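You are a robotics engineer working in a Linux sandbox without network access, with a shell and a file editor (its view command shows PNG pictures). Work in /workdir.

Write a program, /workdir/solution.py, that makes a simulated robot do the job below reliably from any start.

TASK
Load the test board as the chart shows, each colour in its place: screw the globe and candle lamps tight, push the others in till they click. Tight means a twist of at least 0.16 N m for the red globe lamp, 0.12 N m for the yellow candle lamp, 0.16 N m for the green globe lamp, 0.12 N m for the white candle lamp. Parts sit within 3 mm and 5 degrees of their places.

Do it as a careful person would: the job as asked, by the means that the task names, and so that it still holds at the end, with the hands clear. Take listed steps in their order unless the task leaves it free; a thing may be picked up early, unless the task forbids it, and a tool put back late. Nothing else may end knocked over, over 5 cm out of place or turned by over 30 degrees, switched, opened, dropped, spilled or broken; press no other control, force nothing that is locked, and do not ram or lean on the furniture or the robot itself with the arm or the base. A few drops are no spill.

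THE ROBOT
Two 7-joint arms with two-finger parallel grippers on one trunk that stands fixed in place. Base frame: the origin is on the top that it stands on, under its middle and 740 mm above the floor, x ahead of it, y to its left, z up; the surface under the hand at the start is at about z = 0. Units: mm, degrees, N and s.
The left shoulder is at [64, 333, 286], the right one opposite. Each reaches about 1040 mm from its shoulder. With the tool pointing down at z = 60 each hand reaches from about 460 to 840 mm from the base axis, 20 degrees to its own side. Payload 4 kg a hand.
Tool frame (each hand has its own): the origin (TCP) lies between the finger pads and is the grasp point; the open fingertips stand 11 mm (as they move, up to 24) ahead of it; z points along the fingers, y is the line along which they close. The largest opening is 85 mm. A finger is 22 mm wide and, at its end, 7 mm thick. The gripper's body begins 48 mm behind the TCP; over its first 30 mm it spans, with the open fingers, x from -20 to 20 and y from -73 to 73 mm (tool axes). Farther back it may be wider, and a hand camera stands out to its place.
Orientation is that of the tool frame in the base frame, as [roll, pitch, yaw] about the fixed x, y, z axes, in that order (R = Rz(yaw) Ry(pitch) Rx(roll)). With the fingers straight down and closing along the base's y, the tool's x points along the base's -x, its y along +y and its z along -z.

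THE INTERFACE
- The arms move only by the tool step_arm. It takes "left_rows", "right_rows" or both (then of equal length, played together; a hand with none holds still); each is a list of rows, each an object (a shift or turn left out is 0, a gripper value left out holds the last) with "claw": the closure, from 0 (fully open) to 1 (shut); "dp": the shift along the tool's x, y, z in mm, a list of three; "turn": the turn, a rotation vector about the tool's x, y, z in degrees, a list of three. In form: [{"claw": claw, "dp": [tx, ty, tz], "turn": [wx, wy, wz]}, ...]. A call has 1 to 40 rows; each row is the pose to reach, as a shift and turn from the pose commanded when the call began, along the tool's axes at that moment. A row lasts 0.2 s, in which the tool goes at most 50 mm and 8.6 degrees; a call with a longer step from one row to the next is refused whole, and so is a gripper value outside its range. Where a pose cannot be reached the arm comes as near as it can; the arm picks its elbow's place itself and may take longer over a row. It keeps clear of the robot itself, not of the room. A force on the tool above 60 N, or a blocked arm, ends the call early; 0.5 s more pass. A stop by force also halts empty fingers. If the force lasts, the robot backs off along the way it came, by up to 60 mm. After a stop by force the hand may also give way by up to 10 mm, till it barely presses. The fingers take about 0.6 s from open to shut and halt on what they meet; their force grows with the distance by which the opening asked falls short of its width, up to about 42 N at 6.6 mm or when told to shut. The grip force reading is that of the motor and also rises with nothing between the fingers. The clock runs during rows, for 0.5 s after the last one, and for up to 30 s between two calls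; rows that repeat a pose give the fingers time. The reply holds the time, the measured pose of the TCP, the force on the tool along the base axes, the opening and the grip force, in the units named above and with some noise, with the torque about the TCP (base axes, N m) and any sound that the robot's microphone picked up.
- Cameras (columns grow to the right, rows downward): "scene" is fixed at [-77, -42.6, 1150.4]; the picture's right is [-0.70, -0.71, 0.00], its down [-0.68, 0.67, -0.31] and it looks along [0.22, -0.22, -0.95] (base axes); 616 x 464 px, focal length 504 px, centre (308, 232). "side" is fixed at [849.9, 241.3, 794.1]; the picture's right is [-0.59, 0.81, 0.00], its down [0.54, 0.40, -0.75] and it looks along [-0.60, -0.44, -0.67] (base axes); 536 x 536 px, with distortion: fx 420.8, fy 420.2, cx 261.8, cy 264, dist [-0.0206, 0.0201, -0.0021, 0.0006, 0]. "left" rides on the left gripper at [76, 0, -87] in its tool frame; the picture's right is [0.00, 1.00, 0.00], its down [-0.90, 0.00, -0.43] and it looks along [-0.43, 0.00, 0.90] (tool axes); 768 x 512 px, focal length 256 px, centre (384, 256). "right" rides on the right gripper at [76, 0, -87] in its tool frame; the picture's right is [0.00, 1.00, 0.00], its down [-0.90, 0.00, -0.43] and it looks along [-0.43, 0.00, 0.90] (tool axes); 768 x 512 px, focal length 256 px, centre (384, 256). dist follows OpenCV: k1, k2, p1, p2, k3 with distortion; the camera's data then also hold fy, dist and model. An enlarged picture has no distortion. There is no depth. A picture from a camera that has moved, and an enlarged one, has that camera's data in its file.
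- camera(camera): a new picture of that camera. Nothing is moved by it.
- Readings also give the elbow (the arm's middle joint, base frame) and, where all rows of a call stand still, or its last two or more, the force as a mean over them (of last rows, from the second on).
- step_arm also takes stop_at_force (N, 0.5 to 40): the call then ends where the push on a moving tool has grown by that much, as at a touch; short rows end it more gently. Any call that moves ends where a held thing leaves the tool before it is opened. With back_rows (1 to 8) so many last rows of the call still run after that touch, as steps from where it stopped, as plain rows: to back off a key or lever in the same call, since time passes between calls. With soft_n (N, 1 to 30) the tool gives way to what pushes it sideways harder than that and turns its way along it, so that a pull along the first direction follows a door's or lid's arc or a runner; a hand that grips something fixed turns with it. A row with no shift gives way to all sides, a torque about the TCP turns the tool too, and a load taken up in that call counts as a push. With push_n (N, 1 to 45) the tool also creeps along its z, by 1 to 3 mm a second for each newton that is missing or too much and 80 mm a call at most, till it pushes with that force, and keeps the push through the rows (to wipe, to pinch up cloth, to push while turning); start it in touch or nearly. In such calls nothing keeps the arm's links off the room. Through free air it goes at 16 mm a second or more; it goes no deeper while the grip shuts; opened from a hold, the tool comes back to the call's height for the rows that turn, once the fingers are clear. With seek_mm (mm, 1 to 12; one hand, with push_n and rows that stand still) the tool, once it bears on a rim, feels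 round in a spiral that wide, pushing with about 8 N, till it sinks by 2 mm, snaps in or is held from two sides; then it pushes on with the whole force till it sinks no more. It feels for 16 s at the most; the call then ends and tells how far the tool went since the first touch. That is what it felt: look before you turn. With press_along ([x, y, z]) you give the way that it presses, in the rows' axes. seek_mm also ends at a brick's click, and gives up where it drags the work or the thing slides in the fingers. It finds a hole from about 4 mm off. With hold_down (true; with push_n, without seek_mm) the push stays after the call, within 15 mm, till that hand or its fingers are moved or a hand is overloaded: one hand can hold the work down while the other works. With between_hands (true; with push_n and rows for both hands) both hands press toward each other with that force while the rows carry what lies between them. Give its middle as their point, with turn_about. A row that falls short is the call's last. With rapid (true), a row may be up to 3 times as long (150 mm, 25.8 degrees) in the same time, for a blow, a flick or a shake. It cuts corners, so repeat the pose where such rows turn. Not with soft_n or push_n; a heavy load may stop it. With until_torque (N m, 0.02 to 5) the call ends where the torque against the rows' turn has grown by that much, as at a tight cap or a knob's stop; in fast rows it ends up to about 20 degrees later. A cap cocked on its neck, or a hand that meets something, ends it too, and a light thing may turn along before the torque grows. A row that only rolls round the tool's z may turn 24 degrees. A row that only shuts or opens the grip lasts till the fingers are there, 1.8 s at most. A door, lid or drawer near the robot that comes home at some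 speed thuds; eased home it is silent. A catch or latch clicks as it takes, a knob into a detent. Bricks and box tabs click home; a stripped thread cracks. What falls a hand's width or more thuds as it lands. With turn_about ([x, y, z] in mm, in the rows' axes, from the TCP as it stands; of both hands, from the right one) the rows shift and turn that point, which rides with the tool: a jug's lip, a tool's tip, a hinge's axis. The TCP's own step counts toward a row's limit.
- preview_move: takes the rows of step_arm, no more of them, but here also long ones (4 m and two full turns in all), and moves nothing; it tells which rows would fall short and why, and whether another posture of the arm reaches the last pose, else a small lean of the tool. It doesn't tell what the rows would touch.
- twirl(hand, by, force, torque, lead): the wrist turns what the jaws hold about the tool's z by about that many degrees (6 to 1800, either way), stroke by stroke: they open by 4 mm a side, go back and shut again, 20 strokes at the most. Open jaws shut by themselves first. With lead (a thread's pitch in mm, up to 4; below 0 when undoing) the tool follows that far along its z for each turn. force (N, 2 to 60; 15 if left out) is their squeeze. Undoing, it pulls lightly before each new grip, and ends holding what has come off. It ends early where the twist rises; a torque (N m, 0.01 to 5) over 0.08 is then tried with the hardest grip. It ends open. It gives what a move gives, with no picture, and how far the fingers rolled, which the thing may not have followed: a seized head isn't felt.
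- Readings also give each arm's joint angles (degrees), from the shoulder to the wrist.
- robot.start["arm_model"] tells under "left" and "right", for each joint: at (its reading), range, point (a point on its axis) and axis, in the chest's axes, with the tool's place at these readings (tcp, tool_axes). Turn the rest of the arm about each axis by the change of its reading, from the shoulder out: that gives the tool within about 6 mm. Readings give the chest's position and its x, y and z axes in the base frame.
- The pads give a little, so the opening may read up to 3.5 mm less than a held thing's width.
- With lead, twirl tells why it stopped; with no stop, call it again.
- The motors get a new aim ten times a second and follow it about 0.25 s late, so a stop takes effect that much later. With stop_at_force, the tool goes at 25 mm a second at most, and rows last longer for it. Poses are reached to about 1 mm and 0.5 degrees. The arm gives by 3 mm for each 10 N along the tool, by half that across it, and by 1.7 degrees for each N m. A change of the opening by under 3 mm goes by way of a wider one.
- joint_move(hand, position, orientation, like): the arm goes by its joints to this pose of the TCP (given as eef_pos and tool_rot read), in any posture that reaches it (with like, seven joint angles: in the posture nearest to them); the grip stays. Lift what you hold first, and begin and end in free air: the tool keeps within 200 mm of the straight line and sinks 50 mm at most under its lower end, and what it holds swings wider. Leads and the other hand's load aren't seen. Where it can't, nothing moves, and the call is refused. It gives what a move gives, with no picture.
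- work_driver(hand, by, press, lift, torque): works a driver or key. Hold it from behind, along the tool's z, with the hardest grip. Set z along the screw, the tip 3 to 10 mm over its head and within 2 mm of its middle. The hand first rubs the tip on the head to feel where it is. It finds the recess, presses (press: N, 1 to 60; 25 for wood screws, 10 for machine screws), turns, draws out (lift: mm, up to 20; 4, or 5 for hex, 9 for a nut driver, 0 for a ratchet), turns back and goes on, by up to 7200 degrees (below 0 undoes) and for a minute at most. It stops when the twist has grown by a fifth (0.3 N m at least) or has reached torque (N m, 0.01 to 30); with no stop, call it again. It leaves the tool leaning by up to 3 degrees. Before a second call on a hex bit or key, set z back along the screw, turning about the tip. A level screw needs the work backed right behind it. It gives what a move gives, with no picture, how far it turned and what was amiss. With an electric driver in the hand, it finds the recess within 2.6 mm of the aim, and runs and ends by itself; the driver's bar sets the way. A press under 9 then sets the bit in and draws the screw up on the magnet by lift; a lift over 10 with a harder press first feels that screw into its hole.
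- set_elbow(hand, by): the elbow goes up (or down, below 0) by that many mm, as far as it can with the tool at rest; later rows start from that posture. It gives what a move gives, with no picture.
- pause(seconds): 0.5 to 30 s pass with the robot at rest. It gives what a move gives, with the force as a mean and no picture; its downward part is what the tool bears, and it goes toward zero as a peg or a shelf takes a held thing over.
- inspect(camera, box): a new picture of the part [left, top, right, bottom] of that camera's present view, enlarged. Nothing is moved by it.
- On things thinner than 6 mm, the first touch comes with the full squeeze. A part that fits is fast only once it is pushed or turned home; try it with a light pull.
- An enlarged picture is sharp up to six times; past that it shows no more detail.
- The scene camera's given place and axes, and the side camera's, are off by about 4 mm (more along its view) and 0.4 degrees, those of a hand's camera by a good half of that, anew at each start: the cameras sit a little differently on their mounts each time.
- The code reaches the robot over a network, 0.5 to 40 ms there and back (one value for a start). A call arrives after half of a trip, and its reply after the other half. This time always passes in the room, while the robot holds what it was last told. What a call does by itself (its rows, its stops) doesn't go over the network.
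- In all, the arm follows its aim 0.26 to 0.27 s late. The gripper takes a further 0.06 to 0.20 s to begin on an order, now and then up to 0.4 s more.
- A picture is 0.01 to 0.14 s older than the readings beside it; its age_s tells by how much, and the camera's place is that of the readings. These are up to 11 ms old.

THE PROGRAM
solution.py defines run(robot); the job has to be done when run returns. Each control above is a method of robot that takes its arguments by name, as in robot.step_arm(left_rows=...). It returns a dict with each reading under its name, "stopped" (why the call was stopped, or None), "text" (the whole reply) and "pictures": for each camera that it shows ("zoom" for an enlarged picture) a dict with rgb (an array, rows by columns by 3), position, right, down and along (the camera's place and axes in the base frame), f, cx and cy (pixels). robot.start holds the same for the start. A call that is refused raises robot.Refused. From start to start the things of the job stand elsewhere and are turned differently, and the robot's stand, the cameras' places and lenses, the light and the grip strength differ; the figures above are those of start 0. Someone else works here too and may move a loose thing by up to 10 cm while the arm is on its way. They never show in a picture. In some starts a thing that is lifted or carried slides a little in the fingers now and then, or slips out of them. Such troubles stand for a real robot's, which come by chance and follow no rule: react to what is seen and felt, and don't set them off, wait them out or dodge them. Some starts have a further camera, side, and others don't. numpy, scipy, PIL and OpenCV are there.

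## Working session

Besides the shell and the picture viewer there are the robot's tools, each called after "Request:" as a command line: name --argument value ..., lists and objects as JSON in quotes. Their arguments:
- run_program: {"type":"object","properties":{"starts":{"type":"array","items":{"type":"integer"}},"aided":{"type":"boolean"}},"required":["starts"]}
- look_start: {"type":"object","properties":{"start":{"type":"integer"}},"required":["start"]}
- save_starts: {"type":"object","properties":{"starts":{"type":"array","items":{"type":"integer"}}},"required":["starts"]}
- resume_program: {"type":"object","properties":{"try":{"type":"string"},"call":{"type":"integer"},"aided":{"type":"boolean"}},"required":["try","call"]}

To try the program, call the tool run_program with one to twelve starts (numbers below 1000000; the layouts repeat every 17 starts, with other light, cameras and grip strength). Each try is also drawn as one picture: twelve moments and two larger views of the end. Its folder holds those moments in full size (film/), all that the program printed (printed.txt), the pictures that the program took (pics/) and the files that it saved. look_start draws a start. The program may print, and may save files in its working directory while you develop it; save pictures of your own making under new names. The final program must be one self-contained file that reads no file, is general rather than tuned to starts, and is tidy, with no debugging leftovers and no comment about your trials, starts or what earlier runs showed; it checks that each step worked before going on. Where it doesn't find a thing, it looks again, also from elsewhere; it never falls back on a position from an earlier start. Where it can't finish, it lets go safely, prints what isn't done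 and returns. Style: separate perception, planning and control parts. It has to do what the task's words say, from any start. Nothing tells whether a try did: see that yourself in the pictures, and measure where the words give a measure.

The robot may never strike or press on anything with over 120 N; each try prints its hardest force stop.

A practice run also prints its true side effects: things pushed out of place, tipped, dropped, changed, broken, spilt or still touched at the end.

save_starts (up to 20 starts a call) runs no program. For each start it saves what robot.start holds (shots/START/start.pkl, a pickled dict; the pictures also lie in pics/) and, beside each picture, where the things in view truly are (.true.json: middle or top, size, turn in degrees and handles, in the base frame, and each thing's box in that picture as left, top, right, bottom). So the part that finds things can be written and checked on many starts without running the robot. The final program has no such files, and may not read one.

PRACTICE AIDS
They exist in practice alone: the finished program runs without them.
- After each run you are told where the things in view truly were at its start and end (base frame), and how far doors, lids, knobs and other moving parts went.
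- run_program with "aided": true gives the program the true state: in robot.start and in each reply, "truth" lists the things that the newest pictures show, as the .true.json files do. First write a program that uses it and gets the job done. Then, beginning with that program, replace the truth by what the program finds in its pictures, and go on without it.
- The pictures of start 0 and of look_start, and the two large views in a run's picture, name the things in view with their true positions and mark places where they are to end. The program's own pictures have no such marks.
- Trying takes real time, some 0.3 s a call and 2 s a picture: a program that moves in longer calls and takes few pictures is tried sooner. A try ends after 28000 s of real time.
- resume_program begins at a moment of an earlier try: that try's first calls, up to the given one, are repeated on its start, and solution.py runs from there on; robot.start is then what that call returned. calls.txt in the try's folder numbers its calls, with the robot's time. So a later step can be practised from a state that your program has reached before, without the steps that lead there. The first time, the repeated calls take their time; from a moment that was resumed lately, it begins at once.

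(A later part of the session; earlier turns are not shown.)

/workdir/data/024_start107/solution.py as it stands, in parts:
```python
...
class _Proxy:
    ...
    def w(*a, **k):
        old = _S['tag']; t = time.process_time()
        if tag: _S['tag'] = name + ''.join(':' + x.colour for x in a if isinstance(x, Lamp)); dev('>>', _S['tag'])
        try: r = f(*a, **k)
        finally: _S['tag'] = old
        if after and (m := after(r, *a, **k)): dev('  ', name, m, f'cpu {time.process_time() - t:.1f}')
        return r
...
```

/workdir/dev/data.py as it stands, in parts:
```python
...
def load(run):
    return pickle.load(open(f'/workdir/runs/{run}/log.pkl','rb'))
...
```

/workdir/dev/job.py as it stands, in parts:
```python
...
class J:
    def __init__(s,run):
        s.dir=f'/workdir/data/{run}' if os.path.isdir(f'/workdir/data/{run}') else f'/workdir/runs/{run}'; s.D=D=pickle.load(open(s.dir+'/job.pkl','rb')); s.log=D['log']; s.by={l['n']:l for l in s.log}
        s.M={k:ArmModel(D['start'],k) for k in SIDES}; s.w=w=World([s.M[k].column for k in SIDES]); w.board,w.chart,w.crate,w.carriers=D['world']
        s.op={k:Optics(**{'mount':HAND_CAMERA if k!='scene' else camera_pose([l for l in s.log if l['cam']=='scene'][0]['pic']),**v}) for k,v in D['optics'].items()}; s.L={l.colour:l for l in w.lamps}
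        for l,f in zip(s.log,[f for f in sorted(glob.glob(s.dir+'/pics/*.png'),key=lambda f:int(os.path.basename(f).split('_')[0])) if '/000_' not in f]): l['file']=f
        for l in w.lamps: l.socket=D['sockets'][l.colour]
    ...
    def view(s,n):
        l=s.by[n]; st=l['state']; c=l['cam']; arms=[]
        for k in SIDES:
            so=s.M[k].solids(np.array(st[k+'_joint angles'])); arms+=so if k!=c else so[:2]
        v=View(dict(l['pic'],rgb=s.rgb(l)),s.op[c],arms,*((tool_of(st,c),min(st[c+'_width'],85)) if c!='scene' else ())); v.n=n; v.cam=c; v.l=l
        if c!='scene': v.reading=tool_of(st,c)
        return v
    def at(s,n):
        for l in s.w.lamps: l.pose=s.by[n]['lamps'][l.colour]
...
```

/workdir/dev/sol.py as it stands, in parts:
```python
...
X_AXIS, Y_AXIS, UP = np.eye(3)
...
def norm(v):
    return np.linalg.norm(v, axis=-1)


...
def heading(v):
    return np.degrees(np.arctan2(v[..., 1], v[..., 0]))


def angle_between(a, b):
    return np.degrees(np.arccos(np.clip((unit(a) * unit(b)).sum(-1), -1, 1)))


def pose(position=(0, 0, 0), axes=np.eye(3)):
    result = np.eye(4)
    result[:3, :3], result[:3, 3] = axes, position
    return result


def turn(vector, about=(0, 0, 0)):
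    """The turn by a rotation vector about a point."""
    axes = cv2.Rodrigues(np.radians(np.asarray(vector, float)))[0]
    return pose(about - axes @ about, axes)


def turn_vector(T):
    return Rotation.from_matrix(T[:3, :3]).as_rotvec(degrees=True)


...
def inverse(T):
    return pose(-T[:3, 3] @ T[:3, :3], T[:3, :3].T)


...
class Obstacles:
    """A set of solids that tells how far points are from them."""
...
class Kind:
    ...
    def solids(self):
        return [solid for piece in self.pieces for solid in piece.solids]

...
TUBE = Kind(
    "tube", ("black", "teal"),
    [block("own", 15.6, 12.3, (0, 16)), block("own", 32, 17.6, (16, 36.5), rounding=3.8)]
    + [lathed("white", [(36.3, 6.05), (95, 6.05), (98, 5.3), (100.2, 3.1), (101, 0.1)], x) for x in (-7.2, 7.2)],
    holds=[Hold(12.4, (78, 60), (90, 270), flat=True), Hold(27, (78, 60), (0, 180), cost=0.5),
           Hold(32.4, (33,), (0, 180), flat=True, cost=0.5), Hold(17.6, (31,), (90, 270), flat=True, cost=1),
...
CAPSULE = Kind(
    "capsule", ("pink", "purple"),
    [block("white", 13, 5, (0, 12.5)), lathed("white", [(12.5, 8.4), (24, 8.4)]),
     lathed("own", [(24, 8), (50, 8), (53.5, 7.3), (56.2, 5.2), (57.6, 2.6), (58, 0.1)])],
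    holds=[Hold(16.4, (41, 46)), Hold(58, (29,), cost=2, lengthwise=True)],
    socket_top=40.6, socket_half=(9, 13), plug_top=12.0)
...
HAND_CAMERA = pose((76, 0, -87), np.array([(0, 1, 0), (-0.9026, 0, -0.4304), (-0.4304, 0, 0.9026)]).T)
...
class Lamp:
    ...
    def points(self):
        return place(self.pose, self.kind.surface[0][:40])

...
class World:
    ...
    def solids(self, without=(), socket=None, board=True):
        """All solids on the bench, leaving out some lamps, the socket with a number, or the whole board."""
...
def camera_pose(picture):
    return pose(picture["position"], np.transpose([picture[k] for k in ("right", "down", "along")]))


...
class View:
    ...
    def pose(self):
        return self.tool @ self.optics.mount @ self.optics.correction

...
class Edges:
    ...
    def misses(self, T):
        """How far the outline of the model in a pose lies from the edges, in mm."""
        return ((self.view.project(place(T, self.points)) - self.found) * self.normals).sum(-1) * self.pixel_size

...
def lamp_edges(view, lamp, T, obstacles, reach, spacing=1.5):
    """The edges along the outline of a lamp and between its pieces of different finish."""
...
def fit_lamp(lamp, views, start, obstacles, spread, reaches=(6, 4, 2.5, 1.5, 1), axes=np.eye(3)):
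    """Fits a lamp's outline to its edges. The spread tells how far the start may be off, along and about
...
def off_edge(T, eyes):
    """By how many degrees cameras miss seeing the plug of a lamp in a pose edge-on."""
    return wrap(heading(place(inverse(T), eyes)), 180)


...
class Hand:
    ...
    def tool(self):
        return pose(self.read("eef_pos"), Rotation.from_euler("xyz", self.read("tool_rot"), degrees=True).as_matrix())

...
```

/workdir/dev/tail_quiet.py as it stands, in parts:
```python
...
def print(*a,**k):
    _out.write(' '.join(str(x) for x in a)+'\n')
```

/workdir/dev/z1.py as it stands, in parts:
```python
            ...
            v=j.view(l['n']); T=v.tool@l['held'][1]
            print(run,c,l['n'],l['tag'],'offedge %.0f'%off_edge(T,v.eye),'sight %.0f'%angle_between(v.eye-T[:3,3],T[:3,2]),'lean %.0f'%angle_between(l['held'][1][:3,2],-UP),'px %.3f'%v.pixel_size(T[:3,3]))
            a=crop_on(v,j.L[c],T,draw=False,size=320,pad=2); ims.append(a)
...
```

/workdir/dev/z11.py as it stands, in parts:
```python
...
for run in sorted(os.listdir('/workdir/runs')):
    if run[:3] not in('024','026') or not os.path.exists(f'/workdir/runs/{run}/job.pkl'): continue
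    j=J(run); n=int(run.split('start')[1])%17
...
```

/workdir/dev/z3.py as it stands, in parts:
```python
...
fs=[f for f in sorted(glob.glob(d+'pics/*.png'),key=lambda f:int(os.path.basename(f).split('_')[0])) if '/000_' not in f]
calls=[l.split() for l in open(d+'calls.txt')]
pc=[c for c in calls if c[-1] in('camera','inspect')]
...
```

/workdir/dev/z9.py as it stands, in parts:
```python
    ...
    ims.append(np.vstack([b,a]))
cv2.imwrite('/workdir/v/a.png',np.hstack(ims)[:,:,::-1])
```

Request:
run_program --starts '[232,233,235,236,237,238,239,241,242,243,247,251]'

```text
start 232: the program ran to its end; ended at 808 s after 569 calls; force stops 0; side effects: none; picture: runs/030_start232/film.png
truly, at the start (base frame, mm): blue spot lamp middle [126.0, -187.0, 24.0], turned -1.0 degrees; orange spot lamp middle [309.0, 413.0, 30.0], turned 88.0 degrees; pink capsule lamp middle [407.0, 123.0, 29.0], turned -119.0 degrees; purple capsule lamp middle [420.0, 282.0, 29.0], turned -11.0 degrees; red globe lamp middle [404.0, -153.0, 44.0], turned 16.0 degrees; yellow candle lamp middle [374.0, 287.0, 47.0], turned 169.0 degrees; green globe lamp middle [344.0, 537.0, 44.0], turned -145.0 degrees; white candle lamp middle [180.0, 3.0, 47.0], turned 162.0 degrees; black tube lamp middle [423.0, 481.0, 51.0], turned -4.0 degrees; teal tube lamp middle [217.0, -155.0, 8.0], turned -178.0 degrees; loading chart middle [581.0, 77.0, 133.0], turned -100.0 degrees; lamp carrier middle [310.0, 415.0, 13.0], turned -90.0 degrees; lamp carrier middle [310.0, -215.0, 13.0], turned -90.0 degrees
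truly, at the end (base frame, mm): blue spot lamp middle [249.0, 130.0, 52.0], turned 89.0 degrees; orange spot lamp middle [249.0, 10.0, 52.0], turned -89.0 degrees; pink capsule lamp middle [249.0, 190.0, 57.0], turned -91.0 degrees; purple capsule lamp middle [249.0, 70.0, 57.0], turned -90.0 degrees; red globe lamp middle [325.0, 226.0, 72.0], turned 58.0 degrees; yellow candle lamp middle [325.0, 142.0, 75.0], turned -160.0 degrees; green globe lamp middle [325.0, 58.0, 72.0], turned 137.0 degrees; white candle lamp middle [325.0, -26.0, 75.0], turned -170.0 degrees; black tube lamp middle [249.0, 250.0, 79.0], turned -90.0 degrees; teal tube lamp middle [249.0, -50.0, 79.0], turned -90.0 degrees
All lamps are in their sockets.

start 233: the program ran to its end; ended at 812 s after 587 calls; force stops 0; side effects: none; picture: runs/030_start233/film.png
truly, at the start (base frame, mm): blue spot lamp middle [393.0, 31.0, 24.0], turned 173.0 degrees; orange spot lamp middle [242.0, 557.0, 30.0], turned -40.0 degrees; pink capsule lamp middle [461.0, -88.0, 29.0], turned -12.0 degrees; purple capsule lamp middle [401.0, 434.0, 29.0], turned -55.0 degrees; red globe lamp middle [140.0, 175.0, 20.0], turned 102.0 degrees; yellow candle lamp middle [399.0, 350.0, 47.0], turned 16.0 degrees; green globe lamp middle [428.0, 505.0, 44.0], turned -148.0 degrees; white candle lamp middle [88.0, 42.0, 47.0], turned 82.0 degrees; black tube lamp middle [381.0, 280.0, 51.0], turned 61.0 degrees; teal tube lamp middle [154.0, 17.0, 51.0], turned 79.0 degrees; loading chart middle [556.0, 192.0, 133.0], turned -84.0 degrees; lamp carrier middle [268.0, 472.0, 13.0], turned -88.0 degrees; lamp carrier middle [310.0, -165.0, 13.0], turned -90.0 degrees
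truly, at the end (base frame, mm): blue spot lamp middle [249.0, 180.0, 52.0], turned -90.0 degrees; orange spot lamp middle [249.0, 60.0, 52.0], turned -90.0 degrees; pink capsule lamp middle [249.0, 240.0, 57.0], turned 91.0 degrees; purple capsule lamp middle [249.0, 120.0, 57.0], turned -89.0 degrees; red globe lamp middle [325.0, 276.0, 72.0], turned 94.0 degrees; yellow candle lamp middle [325.0, 192.0, 75.0], turned -97.0 degrees; green globe lamp middle [325.0, 108.0, 72.0], turned 159.0 degrees; white candle lamp middle [325.0, 24.0, 75.0], turned 110.0 degrees; black tube lamp middle [249.0, 300.0, 79.0], turned 90.0 degrees; teal tube lamp middle [249.0, 0.0, 79.0], turned 90.0 degrees
All lamps are in their sockets.

start 235: the program ran to its end; ended at 802 s after 571 calls; force stops 0; side effects: none; picture: runs/030_start235/film.png
truly, at the start (base frame, mm): blue spot lamp middle [278.0, -345.0, 24.0], turned -119.0 degrees; orange spot lamp middle [504.0, 399.0, 24.0], turned -164.0 degrees; pink capsule lamp middle [441.0, -45.0, 29.0], turned 44.0 degrees; purple capsule lamp middle [431.0, 346.0, 29.0], turned -39.0 degrees; red globe lamp middle [155.0, -257.0, 44.0], turned -45.0 degrees; yellow candle lamp middle [451.0, 596.0, 47.0], turned -91.0 degrees; green globe lamp middle [170.0, 383.0, 44.0], turned 134.0 degrees; white candle lamp middle [426.0, 76.0, 47.0], turned 133.0 degrees; black tube lamp middle [341.0, 624.0, 8.0], turned -175.0 degrees; teal tube lamp middle [279.0, -194.0, 57.0], turned -13.0 degrees; loading chart middle [584.0, 89.0, 133.0], turned -86.0 degrees; lamp carrier middle [310.0, 465.0, 13.0], turned -90.0 degrees; lamp carrier middle [280.0, -151.0, 13.0], turned -90.0 degrees
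truly, at the end (base frame, mm): blue spot lamp middle [249.0, 180.0, 52.0], turned 90.0 degrees; orange spot lamp middle [249.0, 60.0, 52.0], turned 89.0 degrees; pink capsule lamp middle [249.0, 240.0, 57.0], turned 91.0 degrees; purple capsule lamp middle [249.0, 120.0, 57.0], turned -90.0 degrees; red globe lamp middle [325.0, 276.0, 72.0], turned 34.0 degrees; yellow candle lamp middle [325.0, 192.0, 75.0], turned -153.0 degrees; green globe lamp middle [325.0, 108.0, 72.0], turned -5.0 degrees; white candle lamp middle [325.0, 24.0, 75.0], turned 136.0 degrees; black tube lamp middle [249.0, 300.0, 79.0], turned 89.0 degrees; teal tube lamp middle [249.0, 0.0, 79.0], turned 90.0 degrees
All lamps are in their sockets.

start 236: the program ran to its end; ended at 887 s after 640 calls; force stops 0; side effects: none; picture: runs/030_start236/film.png
truly, at the start (base frame, mm): blue spot lamp middle [320.0, -178.0, 30.0], turned 134.0 degrees; orange spot lamp middle [148.0, 256.0, 24.0], turned 104.0 degrees; pink capsule lamp middle [136.0, -103.0, 29.0], turned -43.0 degrees; purple capsule lamp middle [204.0, 468.0, 29.0], turned 139.0 degrees; red globe lamp middle [254.0, -425.0, 44.0], turned -159.0 degrees; yellow candle lamp middle [438.0, 384.0, 47.0], turned -167.0 degrees; green globe lamp middle [422.0, 297.0, 20.0], turned -98.0 degrees; white candle lamp middle [424.0, -335.0, 47.0], turned 79.0 degrees; black tube lamp middle [313.0, 351.0, 57.0], turned 32.0 degrees; teal tube lamp middle [112.0, -165.0, 51.0], turned 126.0 degrees; loading chart middle [536.0, -34.0, 133.0], turned -80.0 degrees; parts crate middle [620.0, -410.0, 45.0], turned -92.0 degrees; lamp carrier middle [310.0, -265.0, 13.0], turned -90.0 degrees; lamp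 carrier middle [310.0, 365.0, 13.0], turned -90.0 degrees
truly, at the end (base frame, mm): blue spot lamp middle [249.0, 80.0, 52.0], turned 90.0 degrees; orange spot lamp middle [249.0, -40.0, 52.0], turned 90.0 degrees; pink capsule lamp middle [249.0, 140.0, 57.0], turned -89.0 degrees; purple capsule lamp middle [249.0, 20.0, 57.0], turned 90.0 degrees; red globe lamp middle [325.0, 176.0, 72.0], turned 62.0 degrees; yellow candle lamp middle [325.0, 92.0, 75.0], turned 148.0 degrees; green globe lamp middle [325.0, 8.0, 72.0], turned -90.0 degrees; white candle lamp middle [325.0, -76.0, 75.0], turned 118.0 degrees; black tube lamp middle [249.0, 200.0, 79.0], turned -90.0 degrees; teal tube lamp middle [249.0, -100.0, 79.0], turned 90.0 degrees
Setback: the red globe lamp could not be measured.
All lamps are in their sockets.

start 237: the program ran to its end; ended at 969 s after 688 calls; force stops 0; side effects: none; picture: runs/030_start237/film.png
truly, at the start (base frame, mm): blue spot lamp middle [288.0, -355.0, 17.0], turned -40.0 degrees; orange spot lamp middle [386.0, 175.0, 24.0], turned 104.0 degrees; pink capsule lamp middle [152.0, -76.0, 29.0], turned 166.0 degrees; purple capsule lamp middle [145.0, 370.0, 29.0], turned 110.0 degrees; red globe lamp middle [320.0, -213.0, 44.0], turned -55.0 degrees; yellow candle lamp middle [115.0, 126.0, 47.0], turned 157.0 degrees; green globe lamp middle [450.0, 287.0, 44.0], turned 79.0 degrees; white candle lamp middle [228.0, -396.0, 47.0], turned 15.0 degrees; black tube lamp middle [141.0, 271.0, 51.0], turned -59.0 degrees; teal tube lamp middle [234.0, -279.0, 51.0], turned 53.0 degrees; loading chart middle [585.0, -82.0, 133.0], turned -82.0 degrees; lamp carrier middle [362.0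, -328.0, 13.0], turned -94.0 degrees; parts crate middle [620.0, -460.0, 45.0], turned -92.0 degrees; lamp carrier middle [310.0, 315.0, 13.0], turned -90.0 degrees
truly, at the end (base frame, mm): blue spot lamp middle [249.0, 30.0, 52.0], turned 90.0 degrees; orange spot lamp middle [249.0, -90.0, 52.0], turned 90.0 degrees; pink capsule lamp middle [249.0, 90.0, 57.0], turned -89.0 degrees; purple capsule lamp middle [249.0, -30.0, 57.0], turned 89.0 degrees; red globe lamp middle [325.0, 126.0, 72.0], turned -22.0 degrees; yellow candle lamp middle [325.0, 42.0, 75.0], turned 60.0 degrees; green globe lamp middle [325.0, -42.0, 72.0], turned 38.0 degrees; white candle lamp middle [325.0, -126.0, 75.0], turned 166.0 degrees; black tube lamp middle [249.0, 150.0, 79.0], turned 90.0 degrees; teal tube lamp middle [249.0, -150.0, 79.0], turned 90.0 degrees
All lamps are in their sockets.

start 238: the program ran to its end; ended at 611 s after 460 calls; force stops 0; side effects: none; picture: runs/030_start238/film.png
truly, at the start (base frame, mm): blue spot lamp middle [404.0, -424.0, 24.0], turned -48.0 degrees; orange spot lamp middle [152.0, 67.0, 24.0], turned 104.0 degrees; pink capsule lamp middle [112.0, -631.0, 29.0], turned 102.0 degrees; purple capsule lamp middle [213.0, 154.0, 29.0], turned 55.0 degrees; red globe lamp middle [322.0, -505.0, 50.0], turned -112.0 degrees; yellow candle lamp middle [145.0, -47.0, 47.0], turned 106.0 degrees; green globe lamp middle [398.0, 207.0, 44.0], turned -127.0 degrees; white candle lamp middle [416.0, -313.0, 47.0], turned -49.0 degrees; black tube lamp middle [427.0, 80.0, 51.0], turned -82.0 degrees; teal tube lamp middle [486.0, -653.0, 51.0], turned 72.0 degrees; lamp carrier middle [310.0, 65.0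, 13.0], turned -90.0 degrees; loading chart middle [564.0, -150.0, 133.0], turned -88.0 degrees; lamp carrier middle [331.0, -593.0, 13.0], turned -86.0 degrees; parts crate middle [620.0, -710.0, 45.0], turned -92.0 degrees
truly, at the end (base frame, mm): blue spot lamp middle [249.0, -220.0, 52.0], turned -89.0 degrees; orange spot lamp middle [249.0, -340.0, 52.0], turned -90.0 degrees; pink capsule lamp middle [249.0, -160.0, 57.0], turned -90.0 degrees; purple capsule lamp middle [249.0, -280.0, 57.0], turned 88.0 degrees; red globe lamp middle [325.0, -124.0, 72.0], turned -33.0 degrees; yellow candle lamp middle [325.0, -208.0, 75.0], turned -28.0 degrees; green globe lamp middle [325.0, -292.0, 72.0], turned -177.0 degrees; white candle lamp middle [325.0, -376.0, 75.0], turned -54.0 degrees; black tube lamp middle [249.0, -100.0, 79.0], turned -90.0 degrees; teal tube lamp middle [249.0, -400.0, 79.0], turned 90.0 degrees
All lamps are in their sockets.

start 239: the program ran to its end; ended at 710 s after 520 calls; force stops 0; side effects: none; picture: runs/030_start239/film.png
truly, at the start (base frame, mm): blue spot lamp middle [359.0, -641.0, 24.0], turned 173.0 degrees; orange spot lamp middle [378.0, -65.0, 24.0], turned -115.0 degrees; pink capsule lamp middle [294.0, -343.0, 27.0], turned -108.0 degrees; purple capsule lamp middle [120.0, 17.0, 29.0], turned 95.0 degrees; red globe lamp middle [415.0, -315.0, 44.0], turned 7.0 degrees; yellow candle lamp middle [532.0, 244.0, 47.0], turned 15.0 degrees; green globe lamp middle [85.0, 169.0, 44.0], turned -37.0 degrees; white candle lamp middle [140.0, -419.0, 47.0], turned 80.0 degrees; black tube lamp middle [420.0, 58.0, 51.0], turned -20.0 degrees; teal tube lamp middle [407.0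, -203.0, 51.0], turned 47.0 degrees; parts crate middle [620.0, -610.0, 45.0], turned -92.0 degrees; loading chart middle [573.0, -138.0, 133.0], turned -94.0 degrees; lamp carrier middle [310.0, 165.0, 13.0], turned -90.0 degrees; lamp carrier middle [329.0, -455.0, 13.0], turned -89.0 degrees
truly, at the end (base frame, mm): blue spot lamp middle [249.0, -120.0, 52.0], turned -90.0 degrees; orange spot lamp middle [249.0, -240.0, 52.0], turned -92.0 degrees; pink capsule lamp middle [249.0, -60.0, 57.0], turned 92.0 degrees; purple capsule lamp middle [249.0, -180.0, 57.0], turned 91.0 degrees; red globe lamp middle [325.0, -24.0, 72.0], turned 58.0 degrees; yellow candle lamp middle [325.0, -108.0, 75.0], turned -27.0 degrees; green globe lamp middle [325.0, -192.0, 72.0], turned -91.0 degrees; white candle lamp middle [325.0, -276.0, 75.0], turned -166.0 degrees; black tube lamp middle [249.0, 0.0, 79.0], turned -90.0 degrees; teal tube lamp middle [249.0, -300.0, 79.0], turned 90.0 degrees
All lamps are in their sockets.

start 241: the program ran to its end; ended at 958 s after 660 calls; force stops 0; side effects: none; picture: runs/030_start241/film.png
truly, at the start (base frame, mm): blue spot lamp middle [379.0, -273.0, 24.0], turned 33.0 degrees; orange spot lamp middle [117.0, 431.0, 24.0], turned -100.0 degrees; pink capsule lamp middle [47.0, -165.0, 29.0], turned -159.0 degrees; purple capsule lamp middle [195.0, 421.0, 29.0], turned -162.0 degrees; red globe lamp middle [157.0, -92.0, 44.0], turned -92.0 degrees; yellow candle lamp middle [171.0, 518.0, 47.0], turned -105.0 degrees; green globe lamp middle [271.0, 442.0, 22.0], turned 148.0 degrees; white candle lamp middle [142.0, -239.0, 47.0], turned -97.0 degrees; black tube lamp middle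 [426.0, 208.0, 51.0], turned 14.0 degrees; teal tube lamp middle [429.0, -115.0, 51.0], turned 117.0 degrees; loading chart middle [575.0, 120.0, 133.0], turned -94.0 degrees; lamp carrier middle [310.0, -115.0, 13.0], turned -90.0 degrees; parts crate middle [620.0, -260.0, 45.0], turned -92.0 degrees; lamp carrier middle [338.0, 541.0, 13.0], turned -101.0 degrees
truly, at the end (base frame, mm): blue spot lamp middle [249.0, 230.0, 52.0], turned 90.0 degrees; orange spot lamp middle [249.0, 110.0, 52.0], turned 92.0 degrees; pink capsule lamp middle [249.0, 290.0, 57.0], turned -90.0 degrees; purple capsule lamp middle [249.0, 170.0, 57.0], turned -90.0 degrees; red globe lamp middle [325.0, 326.0, 72.0], turned -21.0 degrees; yellow candle lamp middle [325.0, 242.0, 75.0], turned -99.0 degrees; green globe lamp middle [325.0, 158.0, 72.0], turned -97.0 degrees; white candle lamp middle [325.0, 74.0, 75.0], turned -47.0 degrees; black tube lamp middle [249.0, 350.0, 79.0], turned 90.0 degrees; teal tube lamp middle [249.0, 50.0, 79.0], turned 90.0 degrees
Setback: the orange spot lamp could not be measured.
Setback: the orange spot lamp could not be measured.
All lamps are in their sockets.

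start 242: the program ran to its end; ended at 897 s after 652 calls; force stops 0; side effects: none; picture: runs/030_start242/film.png
truly, at the start (base frame, mm): blue spot lamp middle [198.0, -558.0, 24.0], turned 8.0 degrees; orange spot lamp middle [251.0, 63.0, 24.0], turned 73.0 degrees; pink capsule lamp middle [228.0, -624.0, 29.0], turned 109.0 degrees; purple capsule lamp middle [439.0, 118.0, 29.0], turned -120.0 degrees; red globe lamp middle [402.0, -296.0, 44.0], turned 64.0 degrees; yellow candle lamp middle [358.0, 310.0, 47.0], turned 54.0 degrees; green globe lamp middle [80.0, 107.0, 44.0], turned -18.0 degrees; white candle lamp middle [192.0, -461.0, 18.0], turned -152.0 degrees; black tube lamp middle [417.0, -54.0, 51.0], turned -15.0 degrees; teal tube lamp middle [412.0, -405.0, 51.0], turned -161.0 degrees; loading chart middle [580.0, -208.0, 133.0], turned -99.0 degrees; lamp carrier middle [310.0, 165.0, 13.0], turned -90.0 degrees; lamp carrier middle [310.0, -465.0, 13.0], turned -90.0 degrees
truly, at the end (base frame, mm): blue spot lamp middle [249.0, -120.0, 52.0], turned 91.0 degrees; orange spot lamp middle [249.0, -240.0, 52.0], turned -90.0 degrees; pink capsule lamp middle [249.0, -60.0, 57.0], turned -90.0 degrees; purple capsule lamp middle [249.0, -180.0, 57.0], turned -89.0 degrees; red globe lamp middle [325.0, -24.0, 72.0], turned 113.0 degrees; yellow candle lamp middle [325.0, -108.0, 75.0], turned -3.0 degrees; green globe lamp middle [325.0, -192.0, 72.0], turned -78.0 degrees; white candle lamp middle [325.0, -276.0, 75.0], turned 136.0 degrees; black tube lamp middle [249.0, 0.0, 79.0], turned 90.0 degrees; teal tube lamp middle [249.0, -300.0, 79.0], turned -90.0 degrees
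All lamps are in their sockets.

start 243: the program ran to its end; ended at 917 s after 665 calls; force stops 0; side effects: none; picture: runs/030_start243/film.png
truly, at the start (base frame, mm): blue spot lamp middle [464.0, -218.0, 24.0], turned 136.0 degrees; orange spot lamp middle [234.0, 437.0, 30.0], turned 0.0 degrees; pink capsule lamp middle [212.0, -97.0, 35.0], turned 29.0 degrees; purple capsule lamp middle [386.0, 217.0, 29.0], turned -169.0 degrees; red globe lamp middle [381.0, -108.0, 44.0], turned -29.0 degrees; yellow candle lamp middle [189.0, 285.0, 47.0], turned -131.0 degrees; green globe lamp middle [423.0, 555.0, 44.0], turned -45.0 degrees; white candle lamp middle [188.0, 74.0, 47.0], turned 35.0 degrees; black tube lamp middle [428.0, 284.0, 8.0], turned -160.0 degrees; teal tube lamp middle [457.0, -131.0, 51.0], turned 81.0 degrees; loading chart middle [573.0, 199.0, 133.0], turned -73.0 degrees; parts crate middle [620.0, -260.0, 45.0], turned -92.0 degrees; lamp carrier middle [189.0, -129.0, 13.0], turned -73.0 degrees; lamp carrier middle [271.0, 522.0, 13.0], turned -71.0 degrees
truly, at the end (base frame, mm): blue spot lamp middle [249.0, 230.0, 52.0], turned -90.0 degrees; orange spot lamp middle [249.0, 110.0, 52.0], turned -90.0 degrees; pink capsule lamp middle [249.0, 290.0, 57.0], turned 89.0 degrees; purple capsule lamp middle [249.0, 170.0, 57.0], turned 90.0 degrees; red globe lamp middle [325.0, 326.0, 72.0], turned 20.0 degrees; yellow candle lamp middle [325.0, 242.0, 75.0], turned 7.0 degrees; green globe lamp middle [325.0, 158.0, 72.0], turned -115.0 degrees; white candle lamp middle [325.0, 74.0, 75.0], turned 55.0 degrees; black tube lamp middle [249.0, 350.0, 79.0], turned -90.0 degrees; teal tube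 lamp middle [249.0, 50.0, 79.0], turned 90.0 degrees
All lamps are in their sockets.

start 247: the program ran to its end; ended at 895 s after 626 calls; force stops 0; side effects: none; picture: runs/030_start247/film.png
truly, at the start (base frame, mm): blue spot lamp middle [216.0, -360.0, 24.0], turned 84.0 degrees; orange spot lamp middle [212.0, 65.0, 24.0], turned -67.0 degrees; pink capsule lamp middle [556.0, -326.0, 29.0], turned 42.0 degrees; purple capsule lamp middle [209.0, 315.0, 29.0], turned -5.0 degrees; red globe lamp middle [337.0, -347.0, 36.0], turned -155.0 degrees; yellow candle lamp middle [506.0, 222.0, 47.0], turned -9.0 degrees; green globe lamp middle [403.0, 90.0, 44.0], turned -109.0 degrees; white candle lamp middle [238.0, -618.0, 47.0], turned 104.0 degrees; black tube lamp middle [421.0, 289.0, 51.0], turned 86.0 degrees; teal tube lamp middle [131.0, -510.0, 51.0], turned -143.0 degrees; loading chart middle [552.0, -45.0, 133.0], turned -90.0 degrees; lamp carrier middle [310.0, 165.0, 13.0], turned -90.0 degrees; lamp carrier middle [310.0, -465.0, 13.0], turned -90.0 degrees; parts crate middle [620.0, -610.0, 45.0], turned -92.0 degrees
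truly, at the end (base frame, mm): blue spot lamp middle [249.0, -120.0, 52.0], turned -90.0 degrees; orange spot lamp middle [249.0, -240.0, 52.0], turned -90.0 degrees; pink capsule lamp middle [249.0, -60.0, 57.0], turned 90.0 degrees; purple capsule lamp middle [249.0, -180.0, 57.0], turned 89.0 degrees; red globe lamp middle [325.0, -24.0, 72.0], turned 26.0 degrees; yellow candle lamp middle [325.0, -108.0, 75.0], turned -130.0 degrees; green globe lamp middle [325.0, -192.0, 72.0], turned -137.0 degrees; white candle lamp middle [325.0, -276.0, 75.0], turned 170.0 degrees; black tube lamp middle [249.0, 0.0, 79.0], turned 90.0 degrees; teal tube lamp middle [249.0, -300.0, 79.0], turned -90.0 degrees
Setback: the teal tube lamp did not click in.
All lamps are in their sockets.

start 251: the program ran to its end; ended at 829 s after 573 calls; force stops 0; side effects: none; picture: runs/030_start251/film.png
truly, at the start (base frame, mm): blue spot lamp middle [182.0, -546.0, 24.0], turned -113.0 degrees; orange spot lamp middle [513.0, 279.0, 24.0], turned 78.0 degrees; pink capsule lamp middle [206.0, -330.0, 29.0], turned -42.0 degrees; purple capsule lamp middle [362.0, 350.0, 35.0], turned 54.0 degrees; red globe lamp middle [403.0, 20.0, 44.0], turned -137.0 degrees; yellow candle lamp middle [156.0, 439.0, 47.0], turned 47.0 degrees; green globe lamp middle [172.0, 319.0, 44.0], turned -129.0 degrees; white candle lamp middle [291.0, -502.0, 47.0], turned 12.0 degrees; black tube lamp middle [434.0, 345.0, 51.0], turned -153.0 degrees; teal tube lamp middle [406.0, -349.0, 51.0], turned -144.0 degrees; loading chart middle [594.0, -95.0, 133.0], turned -102.0 degrees; lamp carrier middle [310.0, 265.0, 13.0], turned -90.0 degrees; lamp carrier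 middle [310.0, -365.0, 13.0], turned -90.0 degrees; parts crate middle [620.0, -510.0, 45.0], turned -92.0 degrees
truly, at the end (base frame, mm): blue spot lamp middle [249.0, -20.0, 52.0], turned 91.0 degrees; orange spot lamp middle [249.0, -140.0, 52.0], turned 91.0 degrees; pink capsule lamp middle [249.0, 40.0, 57.0], turned -90.0 degrees; purple capsule lamp middle [249.0, -80.0, 57.0], turned -90.0 degrees; red globe lamp middle [325.0, 76.0, 72.0], turned -126.0 degrees; yellow candle lamp middle [325.0, -8.0, 75.0], turned -80.0 degrees; green globe lamp middle [325.0, -92.0, 72.0], turned 59.0 degrees; white candle lamp middle [325.0, -176.0, 75.0], turned 81.0 degrees; black tube lamp middle [249.0, 100.0, 79.0], turned 90.0 degrees; teal tube lamp middle [249.0, -200.0, 79.0], turned -91.0 degrees
All lamps are in their sockets.
```

```bash
cd /workdir; cat > dev/w1.py <<'E'
"zoom pictures of a clean run taken with the tool near a point: run x y [radius]"
from job import *
run=sys.argv[1]; P=np.array([float(sys.argv[2]),float(sys.argv[3])]); rad=float(sys.argv[4]) if len(sys.argv)>4 else 30; skip=int(sys.argv[5]) if len(sys.argv)>5 else 0
d=f'/workdir/runs/{run}/'; fs=[f for f in sorted(glob.glob(d+'pics/*.png'),key=lambda f:int(os.path.basename(f).split('_')[0])) if '/000_' not in f]
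pc=[c for c in (l.split() for l in open(d+'calls.txt')) if c[-1] in('camera','inspect')]; ims=[]
for f,c in zip(fs,pc):
    if 'scene' in f or int(c[0])<skip: continue
    p=json.load(open(f[:-3]+'json')); tool=pose(p['position'],Rotation.from_matrix(camera_pose(p)[:3,:3]).as_matrix())@inverse(HAND_CAMERA)
    if norm(tool[:2,3]-P)<rad:
        print(os.path.basename(f),'call',c[0],c[1],'tcp',tool[:3,3],'lean %.0f'%angle_between(tool[:3,2],-UP),'jaws %.0f'%heading(tool[:3,1]))
        a=cv2.resize(cv2.imread(f),(420,280),interpolation=cv2.INTER_AREA); cv2.putText(a,c[0],(3,20),0,0.6,(0,255,255),2); ims.append(a)
ims=ims[:12]
while len(ims)%3: ims.append(ims[0]*0)
cv2.imwrite('/workdir/v/a.png',np.vstack([np.hstack(ims[i:i+3]) for i in range(0,len(ims),3)]))
E
cd dev; python w1.py 030_start247 249 -300 45 60
```

```text
428_zoom.png call 386 584.1 tcp [ 250.8 -302.3  154.9] lean 12 jaws -90
433_zoom.png call 391 605.9 tcp [ 254.4 -301.   141.4] lean 14 jaws -95
439_zoom.png call 396 628.1 tcp [ 247.5 -302.3  143.3] lean 12 jaws -92
447_zoom.png call 404 639.4 tcp [ 249.8 -299.7  146.2] lean 12 jaws -92
485_zoom.png call 441 678.0 tcp [ 253.  -299.2  153.4] lean 12 jaws -90
490_zoom.png call 446 684.6 tcp [ 251.7 -299.7  144.3] lean 12 jaws -90
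497_zoom.png call 453 693.1 tcp [ 250.8 -298.5  153.9] lean 12 jaws -90
```

View /workdir/v/a.png

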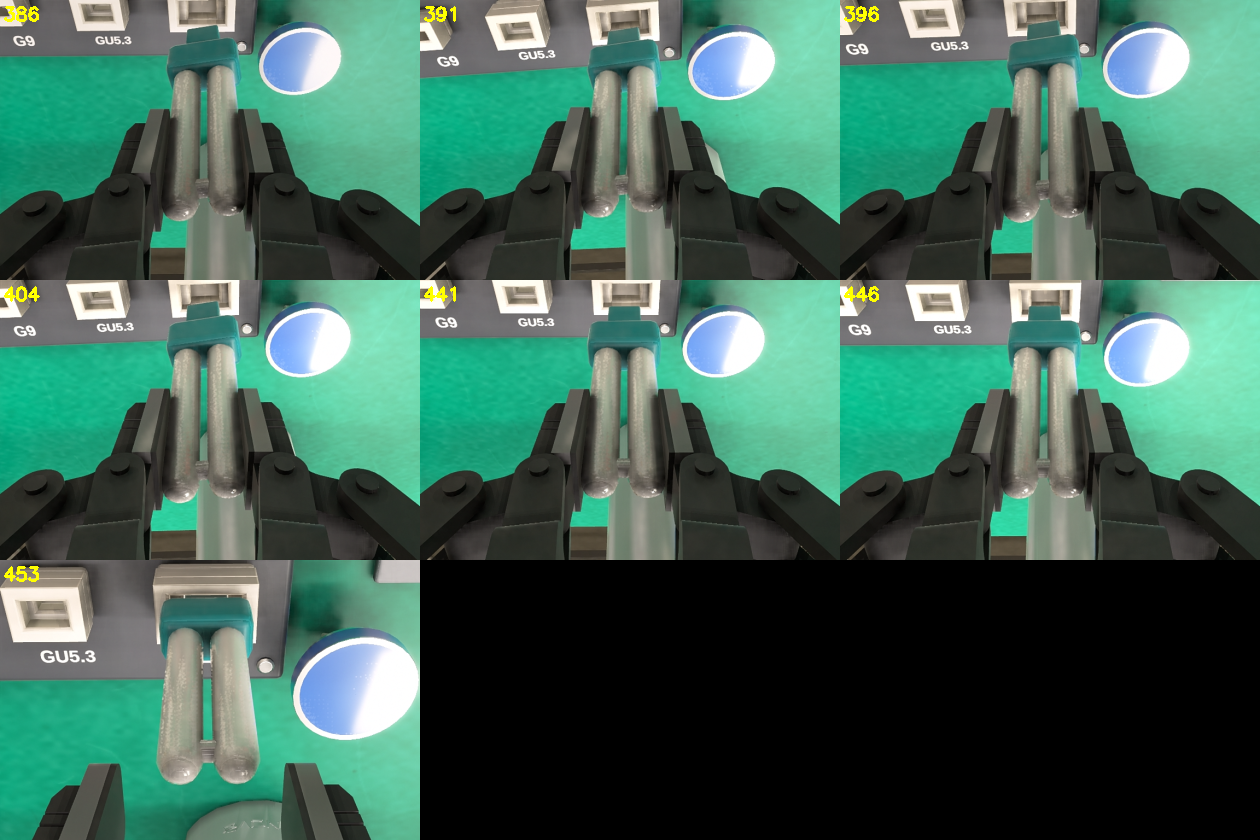

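```bash
cd /workdir/dev; python w1.py 030_start247 131 -510 45 340; sed -n 372,408p ../runs/030_start247/calls.txt | tr '\n' '|'
```

```text
415_zoom.png call 374 571.1 tcp [ 132.9 -513.3  142.6] lean 12 jaws -143
418_zoom.png call 377 575.6 tcp [ 132.1 -510.4   87.1] lean 12 jaws -143
424_zoom.png call 383 581.0 tcp [ 132.8 -511.   106.6] lean 12 jaws -143
372 569.6 s preview_move|373 571.1 s step_arm|374 571.1 s inspect|375 572.2 s step_arm|376 575.5 s step_arm|377 575.6 s inspect|378 576.5 s step_arm|379 577.2 s step_arm|380 578.0 s step_arm|381 579.1 s step_arm|382 580.9 s step_arm|383 581.0 s inspect|384 581.3 s preview_move|385 584.0 s step_arm|386 584.1 s inspect|387 585.3 s step_arm|388 587.1 s step_arm|389 605.1 s step_arm|390 605.8 s step_arm|391 605.9 s inspect|392 606.9 s step_arm|393 608.6 s step_arm|394 626.6 s step_arm|395 628.1 s step_arm|396 628.1 s inspect|397 629.2 s step_arm|398 630.0 s step_arm|399 630.8 s step_arm|400 631.5 s step_arm|401 633.0 s step_arm|402 638.6 s step_arm|403 639.3 s step_arm|404 639.4 s inspect|405 640.5 s step_arm|406 641.2 s step_arm|407 642.0 s step_arm|408 642.8 s step_arm|
```

View /workdir/v/a.png

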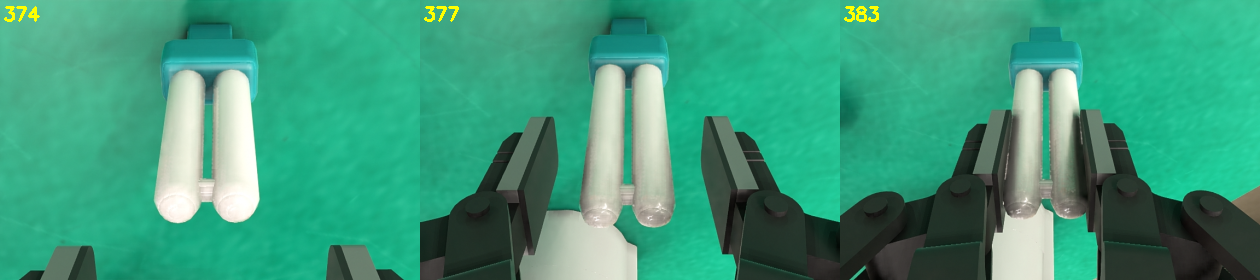

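```bash
cd /workdir; cat > dev/w2.py <<'E'
"in-hand views of tubes and capsules from logged runs"
from job import *
sets=[]
for run in sorted(os.listdir('/workdir/runs')):
    if run[:3] not in('024','026') or not os.path.exists(f'/workdir/runs/{run}/job.pkl'): continue
    j=J(run)
    for l in j.log:
        if l['held'] and l['key']=='zoom' and l['held'][0] in('pink','purple','black','teal') and l['held'][2] in (16.4,27):
            j.at(l['n']); v=j.view(l['n']); v.l=None; v.labels; v.covered=None; L=j.L[l['held'][0]]
            sets.append((run,l['n'],l['tag'].split(':')[0],L.colour,v,l['held'][1],Obstacles(j.w.solids(without=[L]))))
print(collections.Counter((s[3] in CAPSULE.colours,s[2]) for s in sets))
pickle.dump(sets,open('/workdir/data/held026.pkl','wb'))
E
cd dev; OMP_NUM_THREADS=1 python w2.py; grep -h "enter" ../runs/026_*/dev.txt | awk '{print $4}' | sort -n | tr '\n' ' '; echo; grep -h measure_held ../runs/02[46]_*/dev.txt | python -c "
import sys,re,numpy as np
for l in sys.stdin:
    m=re.search(r'd \[(.*?)\] \[(.*?)\]',l); d=np.array(m[1].split(),float); t=np.array(m[2].split(),float)
    if np.abs(d).max()>2.5 or np.abs(t).max()>2: print(l[:100].strip())
"
```

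```text
Counter({(True, 'pick'): 74, (True, 'plug_in'): 40, (True, 'set_down'): 34, (False, 'pick'): 12, (False, 'plug_in'): 12, (False, 'set_down'): 2})
-1.7 -1.2 -1.2 -1.0 -0.7 -0.6 -0.6 -0.6 -0.5 -0.4 -0.4 -0.4 -0.4 -0.4 -0.4 -0.3 -0.3 -0.2 -0.2 -0.2 -0.1 -0.1 -0.0 0.0 0.0 0.1 0.1 0.1 0.2 0.2 0.2 0.2 0.2 0.3 0.3 0.3 0.3 0.3 0.3 0.4 0.4 0.4 0.4 0.4 0.4 0.4 0.4 0.4 0.4 0.5 0.5 0.5 0.5 0.5 0.5 0.5 0.5 0.5 0.5 0.5 0.5 0.6 0.6 0.6 0.6 0.6 0.7 0.7 0.7 0.7 0.8 0.8 0.8 0.8 0.8 0.8 0.8 0.8 0.8 0.8 0.9 0.9 1.0 1.0 1.0 1.1 1.1 1.1 1.1 1.1 1.1 1.1 1.1 1.1 1.2 1.2 1.2 1.2 1.3 1.3 1.3 1.4 1.4 1.5 2.5 2.8 3.6 5.2 5.3 5.4 5.5 5.9 6.0 6.0 6.1 6.2 6.3 6.9 6.9 7.0 8.0 8.1 10.8 11.0 
[283 391s]    measure_held green q 0.47 d [-19.1   0.1   5.7] [ -0.1 -15.9   0. ] tip [ 315.  -207.6
[617 826s]    measure_held purple q 0.71 d [-1.1 -0.   2.6] [ 0.  -0.3  0. ] tip [119.6  17.8  18.2]
[915 1199s]    measure_held black q 0.73 d [ 0.  -0.  -6.2] [ 0.1  0.2 -0. ] tip [250.9  -0.8  72.1]
[888 1250s]    measure_held blue q 0.63 d [-1.1 -0.1  3.5] [-0.1  0.6  0.1] tip [ 445.  -334.5   19.
[141 191s]    measure_held purple q 0.82 d [-0.5  0.1  2.8] [ 0.3  0.1 -0.1] tip [411.6 173.3  37.8]
[997 1292s]    measure_held blue q 0.59 d [-0.1  0.   6.5] [ 0.1 -2.5 -0.1] tip [248.2 227.9  62.2]
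[1105 1403s]    measure_held pink q 0.65 d [-3.7  0.2  2.8] [-0.1 -4.6  0. ] tip [454.  -51.1  40.4]
[142 214s]    measure_held green q 0.47 d [-0.8  0.  -5.4] [ 0. -1. -0.] tip [487.9 506.8  47.3] til
[851 1092s]    measure_held teal q 0.71 d [ 0.2  0.  -3.4] [ 0.2  0.4 -0. ] tip [248.    0.5  70.9]
[974 1240s]    measure_held blue q 0.64 d [-1.3  0.3  3.2] [ 0.   0.4 -0.1] tip [466.6 490.1  19.8]
[370 569s]    measure_held teal q 0.64 d [-1.9  0.3  4.5] [-0.1  0.3  0.2] tip [ 434.6 -402.7   28.1
[522 762s]    measure_held blue q 0.65 d [-1.3  0.3  3.9] [-0.   0.4 -0. ] tip [ 224.1 -411.9   17.7
[632 902s]    measure_held purple q 0.66 d [-3.  -0.2  2.5] [ 0.1 -3.7 -0.2] tip [251.1  18.9  67.5]
[847 1214s]    measure_held blue q 0.69 d [-1.9  0.   3.1] [ 0.  -0.3 -0. ] tip [ 145.3 -476.5   21.
[481 746s]    measure_held blue q 0.50 d [-3.4  0.   4. ] [ 0.1 -0.3  0. ] tip [ 206. -446.   21.] t
[88 136s]    measure_held green q 0.25 d [-3.2 -0.3 -1.3] [ 0.1 -0.2 -0.2] tip [325.5 155.9  80.6] t
[103 152s]    measure_held green q 0.26 d [-2.6  0.5  6.9] [ 0.2 -0.1 -0.4] tip [ 92.2 203.5  46. ]
[255 378s]    measure_held red q 0.47 d [ 0.3  0.2 -5.1] [-0.1 -0.2 -0. ] tip [324.5 328.9  84.7] ti
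[515 733s]    measure_held blue q 0.66 d [-0.3 -0.1  4. ] [ 0.3 -1.8 -0.1] tip [253.  228.9  61.9] t
[374 556s]    measure_held blue q 0.73 d [-1.  -0.1  2.7] [ 0.2 -3.3 -0.1] tip [ 246.4 -121.1   66.7
[285 444s]    measure_held yellow q 0.74 d [-2.9  0.3  1.4] [-0.2 -1.1  0. ] tip [187.6 283.3  19. ]
[424 644s]    measure_held blue q 0.60 d [-1.5  0.3  5.4] [-0.   0.7 -0. ] tip [ 205.4 -443.1   20.2
```

```bash
cd /workdir; cat > dev/w3.py <<'E'
from job import *
sets=pickle.load(open('/workdir/data/held026.pkl','rb')); caps=sys.argv[1]=='c'; rows=[]
YAWS=np.arange(-24,25,2.0)
def curve(L,T,v,ob):
    out=[]
    for yaw in YAWS:
        S=T@turn(UP*yaw); e=lamp_edges(v,L,S,ob,0.5,spacing=0.6)
        if not e: out.append((0,0,0)); continue
        k=e.points[:,2]<(L.kind.plug_top or L.kind.length); m=e.misses(S)[k]; st=e.strength[k]
        out.append(((st*np.exp(-(m/0.25)**2)).sum(),(st*np.exp(-(m/0.4)**2)).sum(),k.sum()))
    return np.array(out)
for run,n,tag,c,v,held,ob in sets:
    if (c in CAPSULE.colours)!=caps or tag=='set_down': continue
    L=Lamp(CAPSULE if caps else TUBE,c); ax=v.tool[:3,:3]
    if caps and tag=='pick' and n%3: continue
    for p in (0,-7,7,-13,13):
        T=fit_lamp(L,[v],v.tool@held@turn(UP*-p),ob,(0.5,0.3,0.5,0.5,0.7,0.7),(1.5,1,1),ax)[1]
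        true=turn_vector(inverse(T)@v.tool@held)[2]
        rows.append((run,n,tag,c,p,true,off_edge(v.tool@held,v.eye),angle_between(v.eye-T[:3,3],T[:3,2]),curve(L,T,v,ob)))
pickle.dump(rows,open(f'/workdir/data/curves_{sys.argv[1]}.pkl','wb'))
E
cat > dev/w4.py <<'E'
from job import *
YAWS=np.arange(-24,25,2.0)
for kind in 'ct':
  rows=pickle.load(open(f'/workdir/data/curves_{kind}.pkl','rb'))
  for col in (0,1):
   for thr in (0.1,0.15,0.2,0.3):
    R=collections.defaultdict(list)
    for run,n,tag,c,p,true,oe,sight,cv in rows:
        s=ndimage.gaussian_filter1d(cv[:,col]/(cv[:,2]+3),0.6,mode='nearest'); i=s.argmax(); y=YAWS[i] if s[i]-s[12]>thr else 0
        R[abs(p)].append(abs(y-true))
    print(kind,col,thr,' | '.join(f'p{p}: ok {np.mean(np.array(e)<3.5):.2f} worse {np.mean(np.array(e)>p+1.5):.2f}' for p,e in R.items()))
E
cd dev; export OMP_NUM_THREADS=1; time (python w3.py c & python w3.py t; wait); python w4.py
```

```text
c 0 0.1 p0: ok 0.82 worse 0.23 | p7: ok 0.40 worse 0.05 | p13: ok 0.40 worse 0.01
c 0 0.15 p0: ok 0.86 worse 0.14 | p7: ok 0.33 worse 0.02 | p13: ok 0.34 worse 0.00
c 0 0.2 p0: ok 0.94 worse 0.06 | p7: ok 0.27 worse 0.01 | p13: ok 0.27 worse 0.00
c 0 0.3 p0: ok 0.97 worse 0.03 | p7: ok 0.08 worse 0.00 | p13: ok 0.17 worse 0.00
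c 1 0.1 p0: ok 0.89 worse 0.11 | p7: ok 0.36 worse 0.02 | p13: ok 0.39 worse 0.00
c 1 0.15 p0: ok 0.95 worse 0.05 | p7: ok 0.26 worse 0.01 | p13: ok 0.31 worse 0.00
c 1 0.2 p0: ok 0.97 worse 0.03 | p7: ok 0.14 worse 0.00 | p13: ok 0.26 worse 0.00
c 1 0.3 p0: ok 0.98 worse 0.02 | p7: ok 0.06 worse 0.00 | p13: ok 0.16 worse 0.00
t 0 0.1 p0: ok 1.00 worse 0.00 | p7: ok 0.42 worse 0.00 | p13: ok 0.40 worse 0.00
t 0 0.15 p0: ok 1.00 worse 0.00 | p7: ok 0.02 worse 0.00 | p13: ok 0.15 worse 0.00
t 0 0.2 p0: ok 1.00 worse 0.00 | p7: ok 0.00 worse 0.00 | p13: ok 0.08 worse 0.00
t 0 0.3 p0: ok 1.00 worse 0.00 | p7: ok 0.00 worse 0.00 | p13: ok 0.00 worse 0.00
t 1 0.1 p0: ok 0.96 worse 0.04 | p7: ok 0.31 worse 0.00 | p13: ok 0.46 worse 0.00
t 1 0.15 p0: ok 1.00 worse 0.00 | p7: ok 0.00 worse 0.00 | p13: ok 0.19 worse 0.00
t 1 0.2 p0: ok 1.00 worse 0.00 | p7: ok 0.00 worse 0.00 | p13: ok 0.08 worse 0.00
t 1 0.3 p0: ok 1.00 worse 0.00 | p7: ok 0.00 worse 0.00 | p13: ok 0.00 worse 0.00
real	0m21.689s
user	0m41.731s
sys	0m0.470s
```

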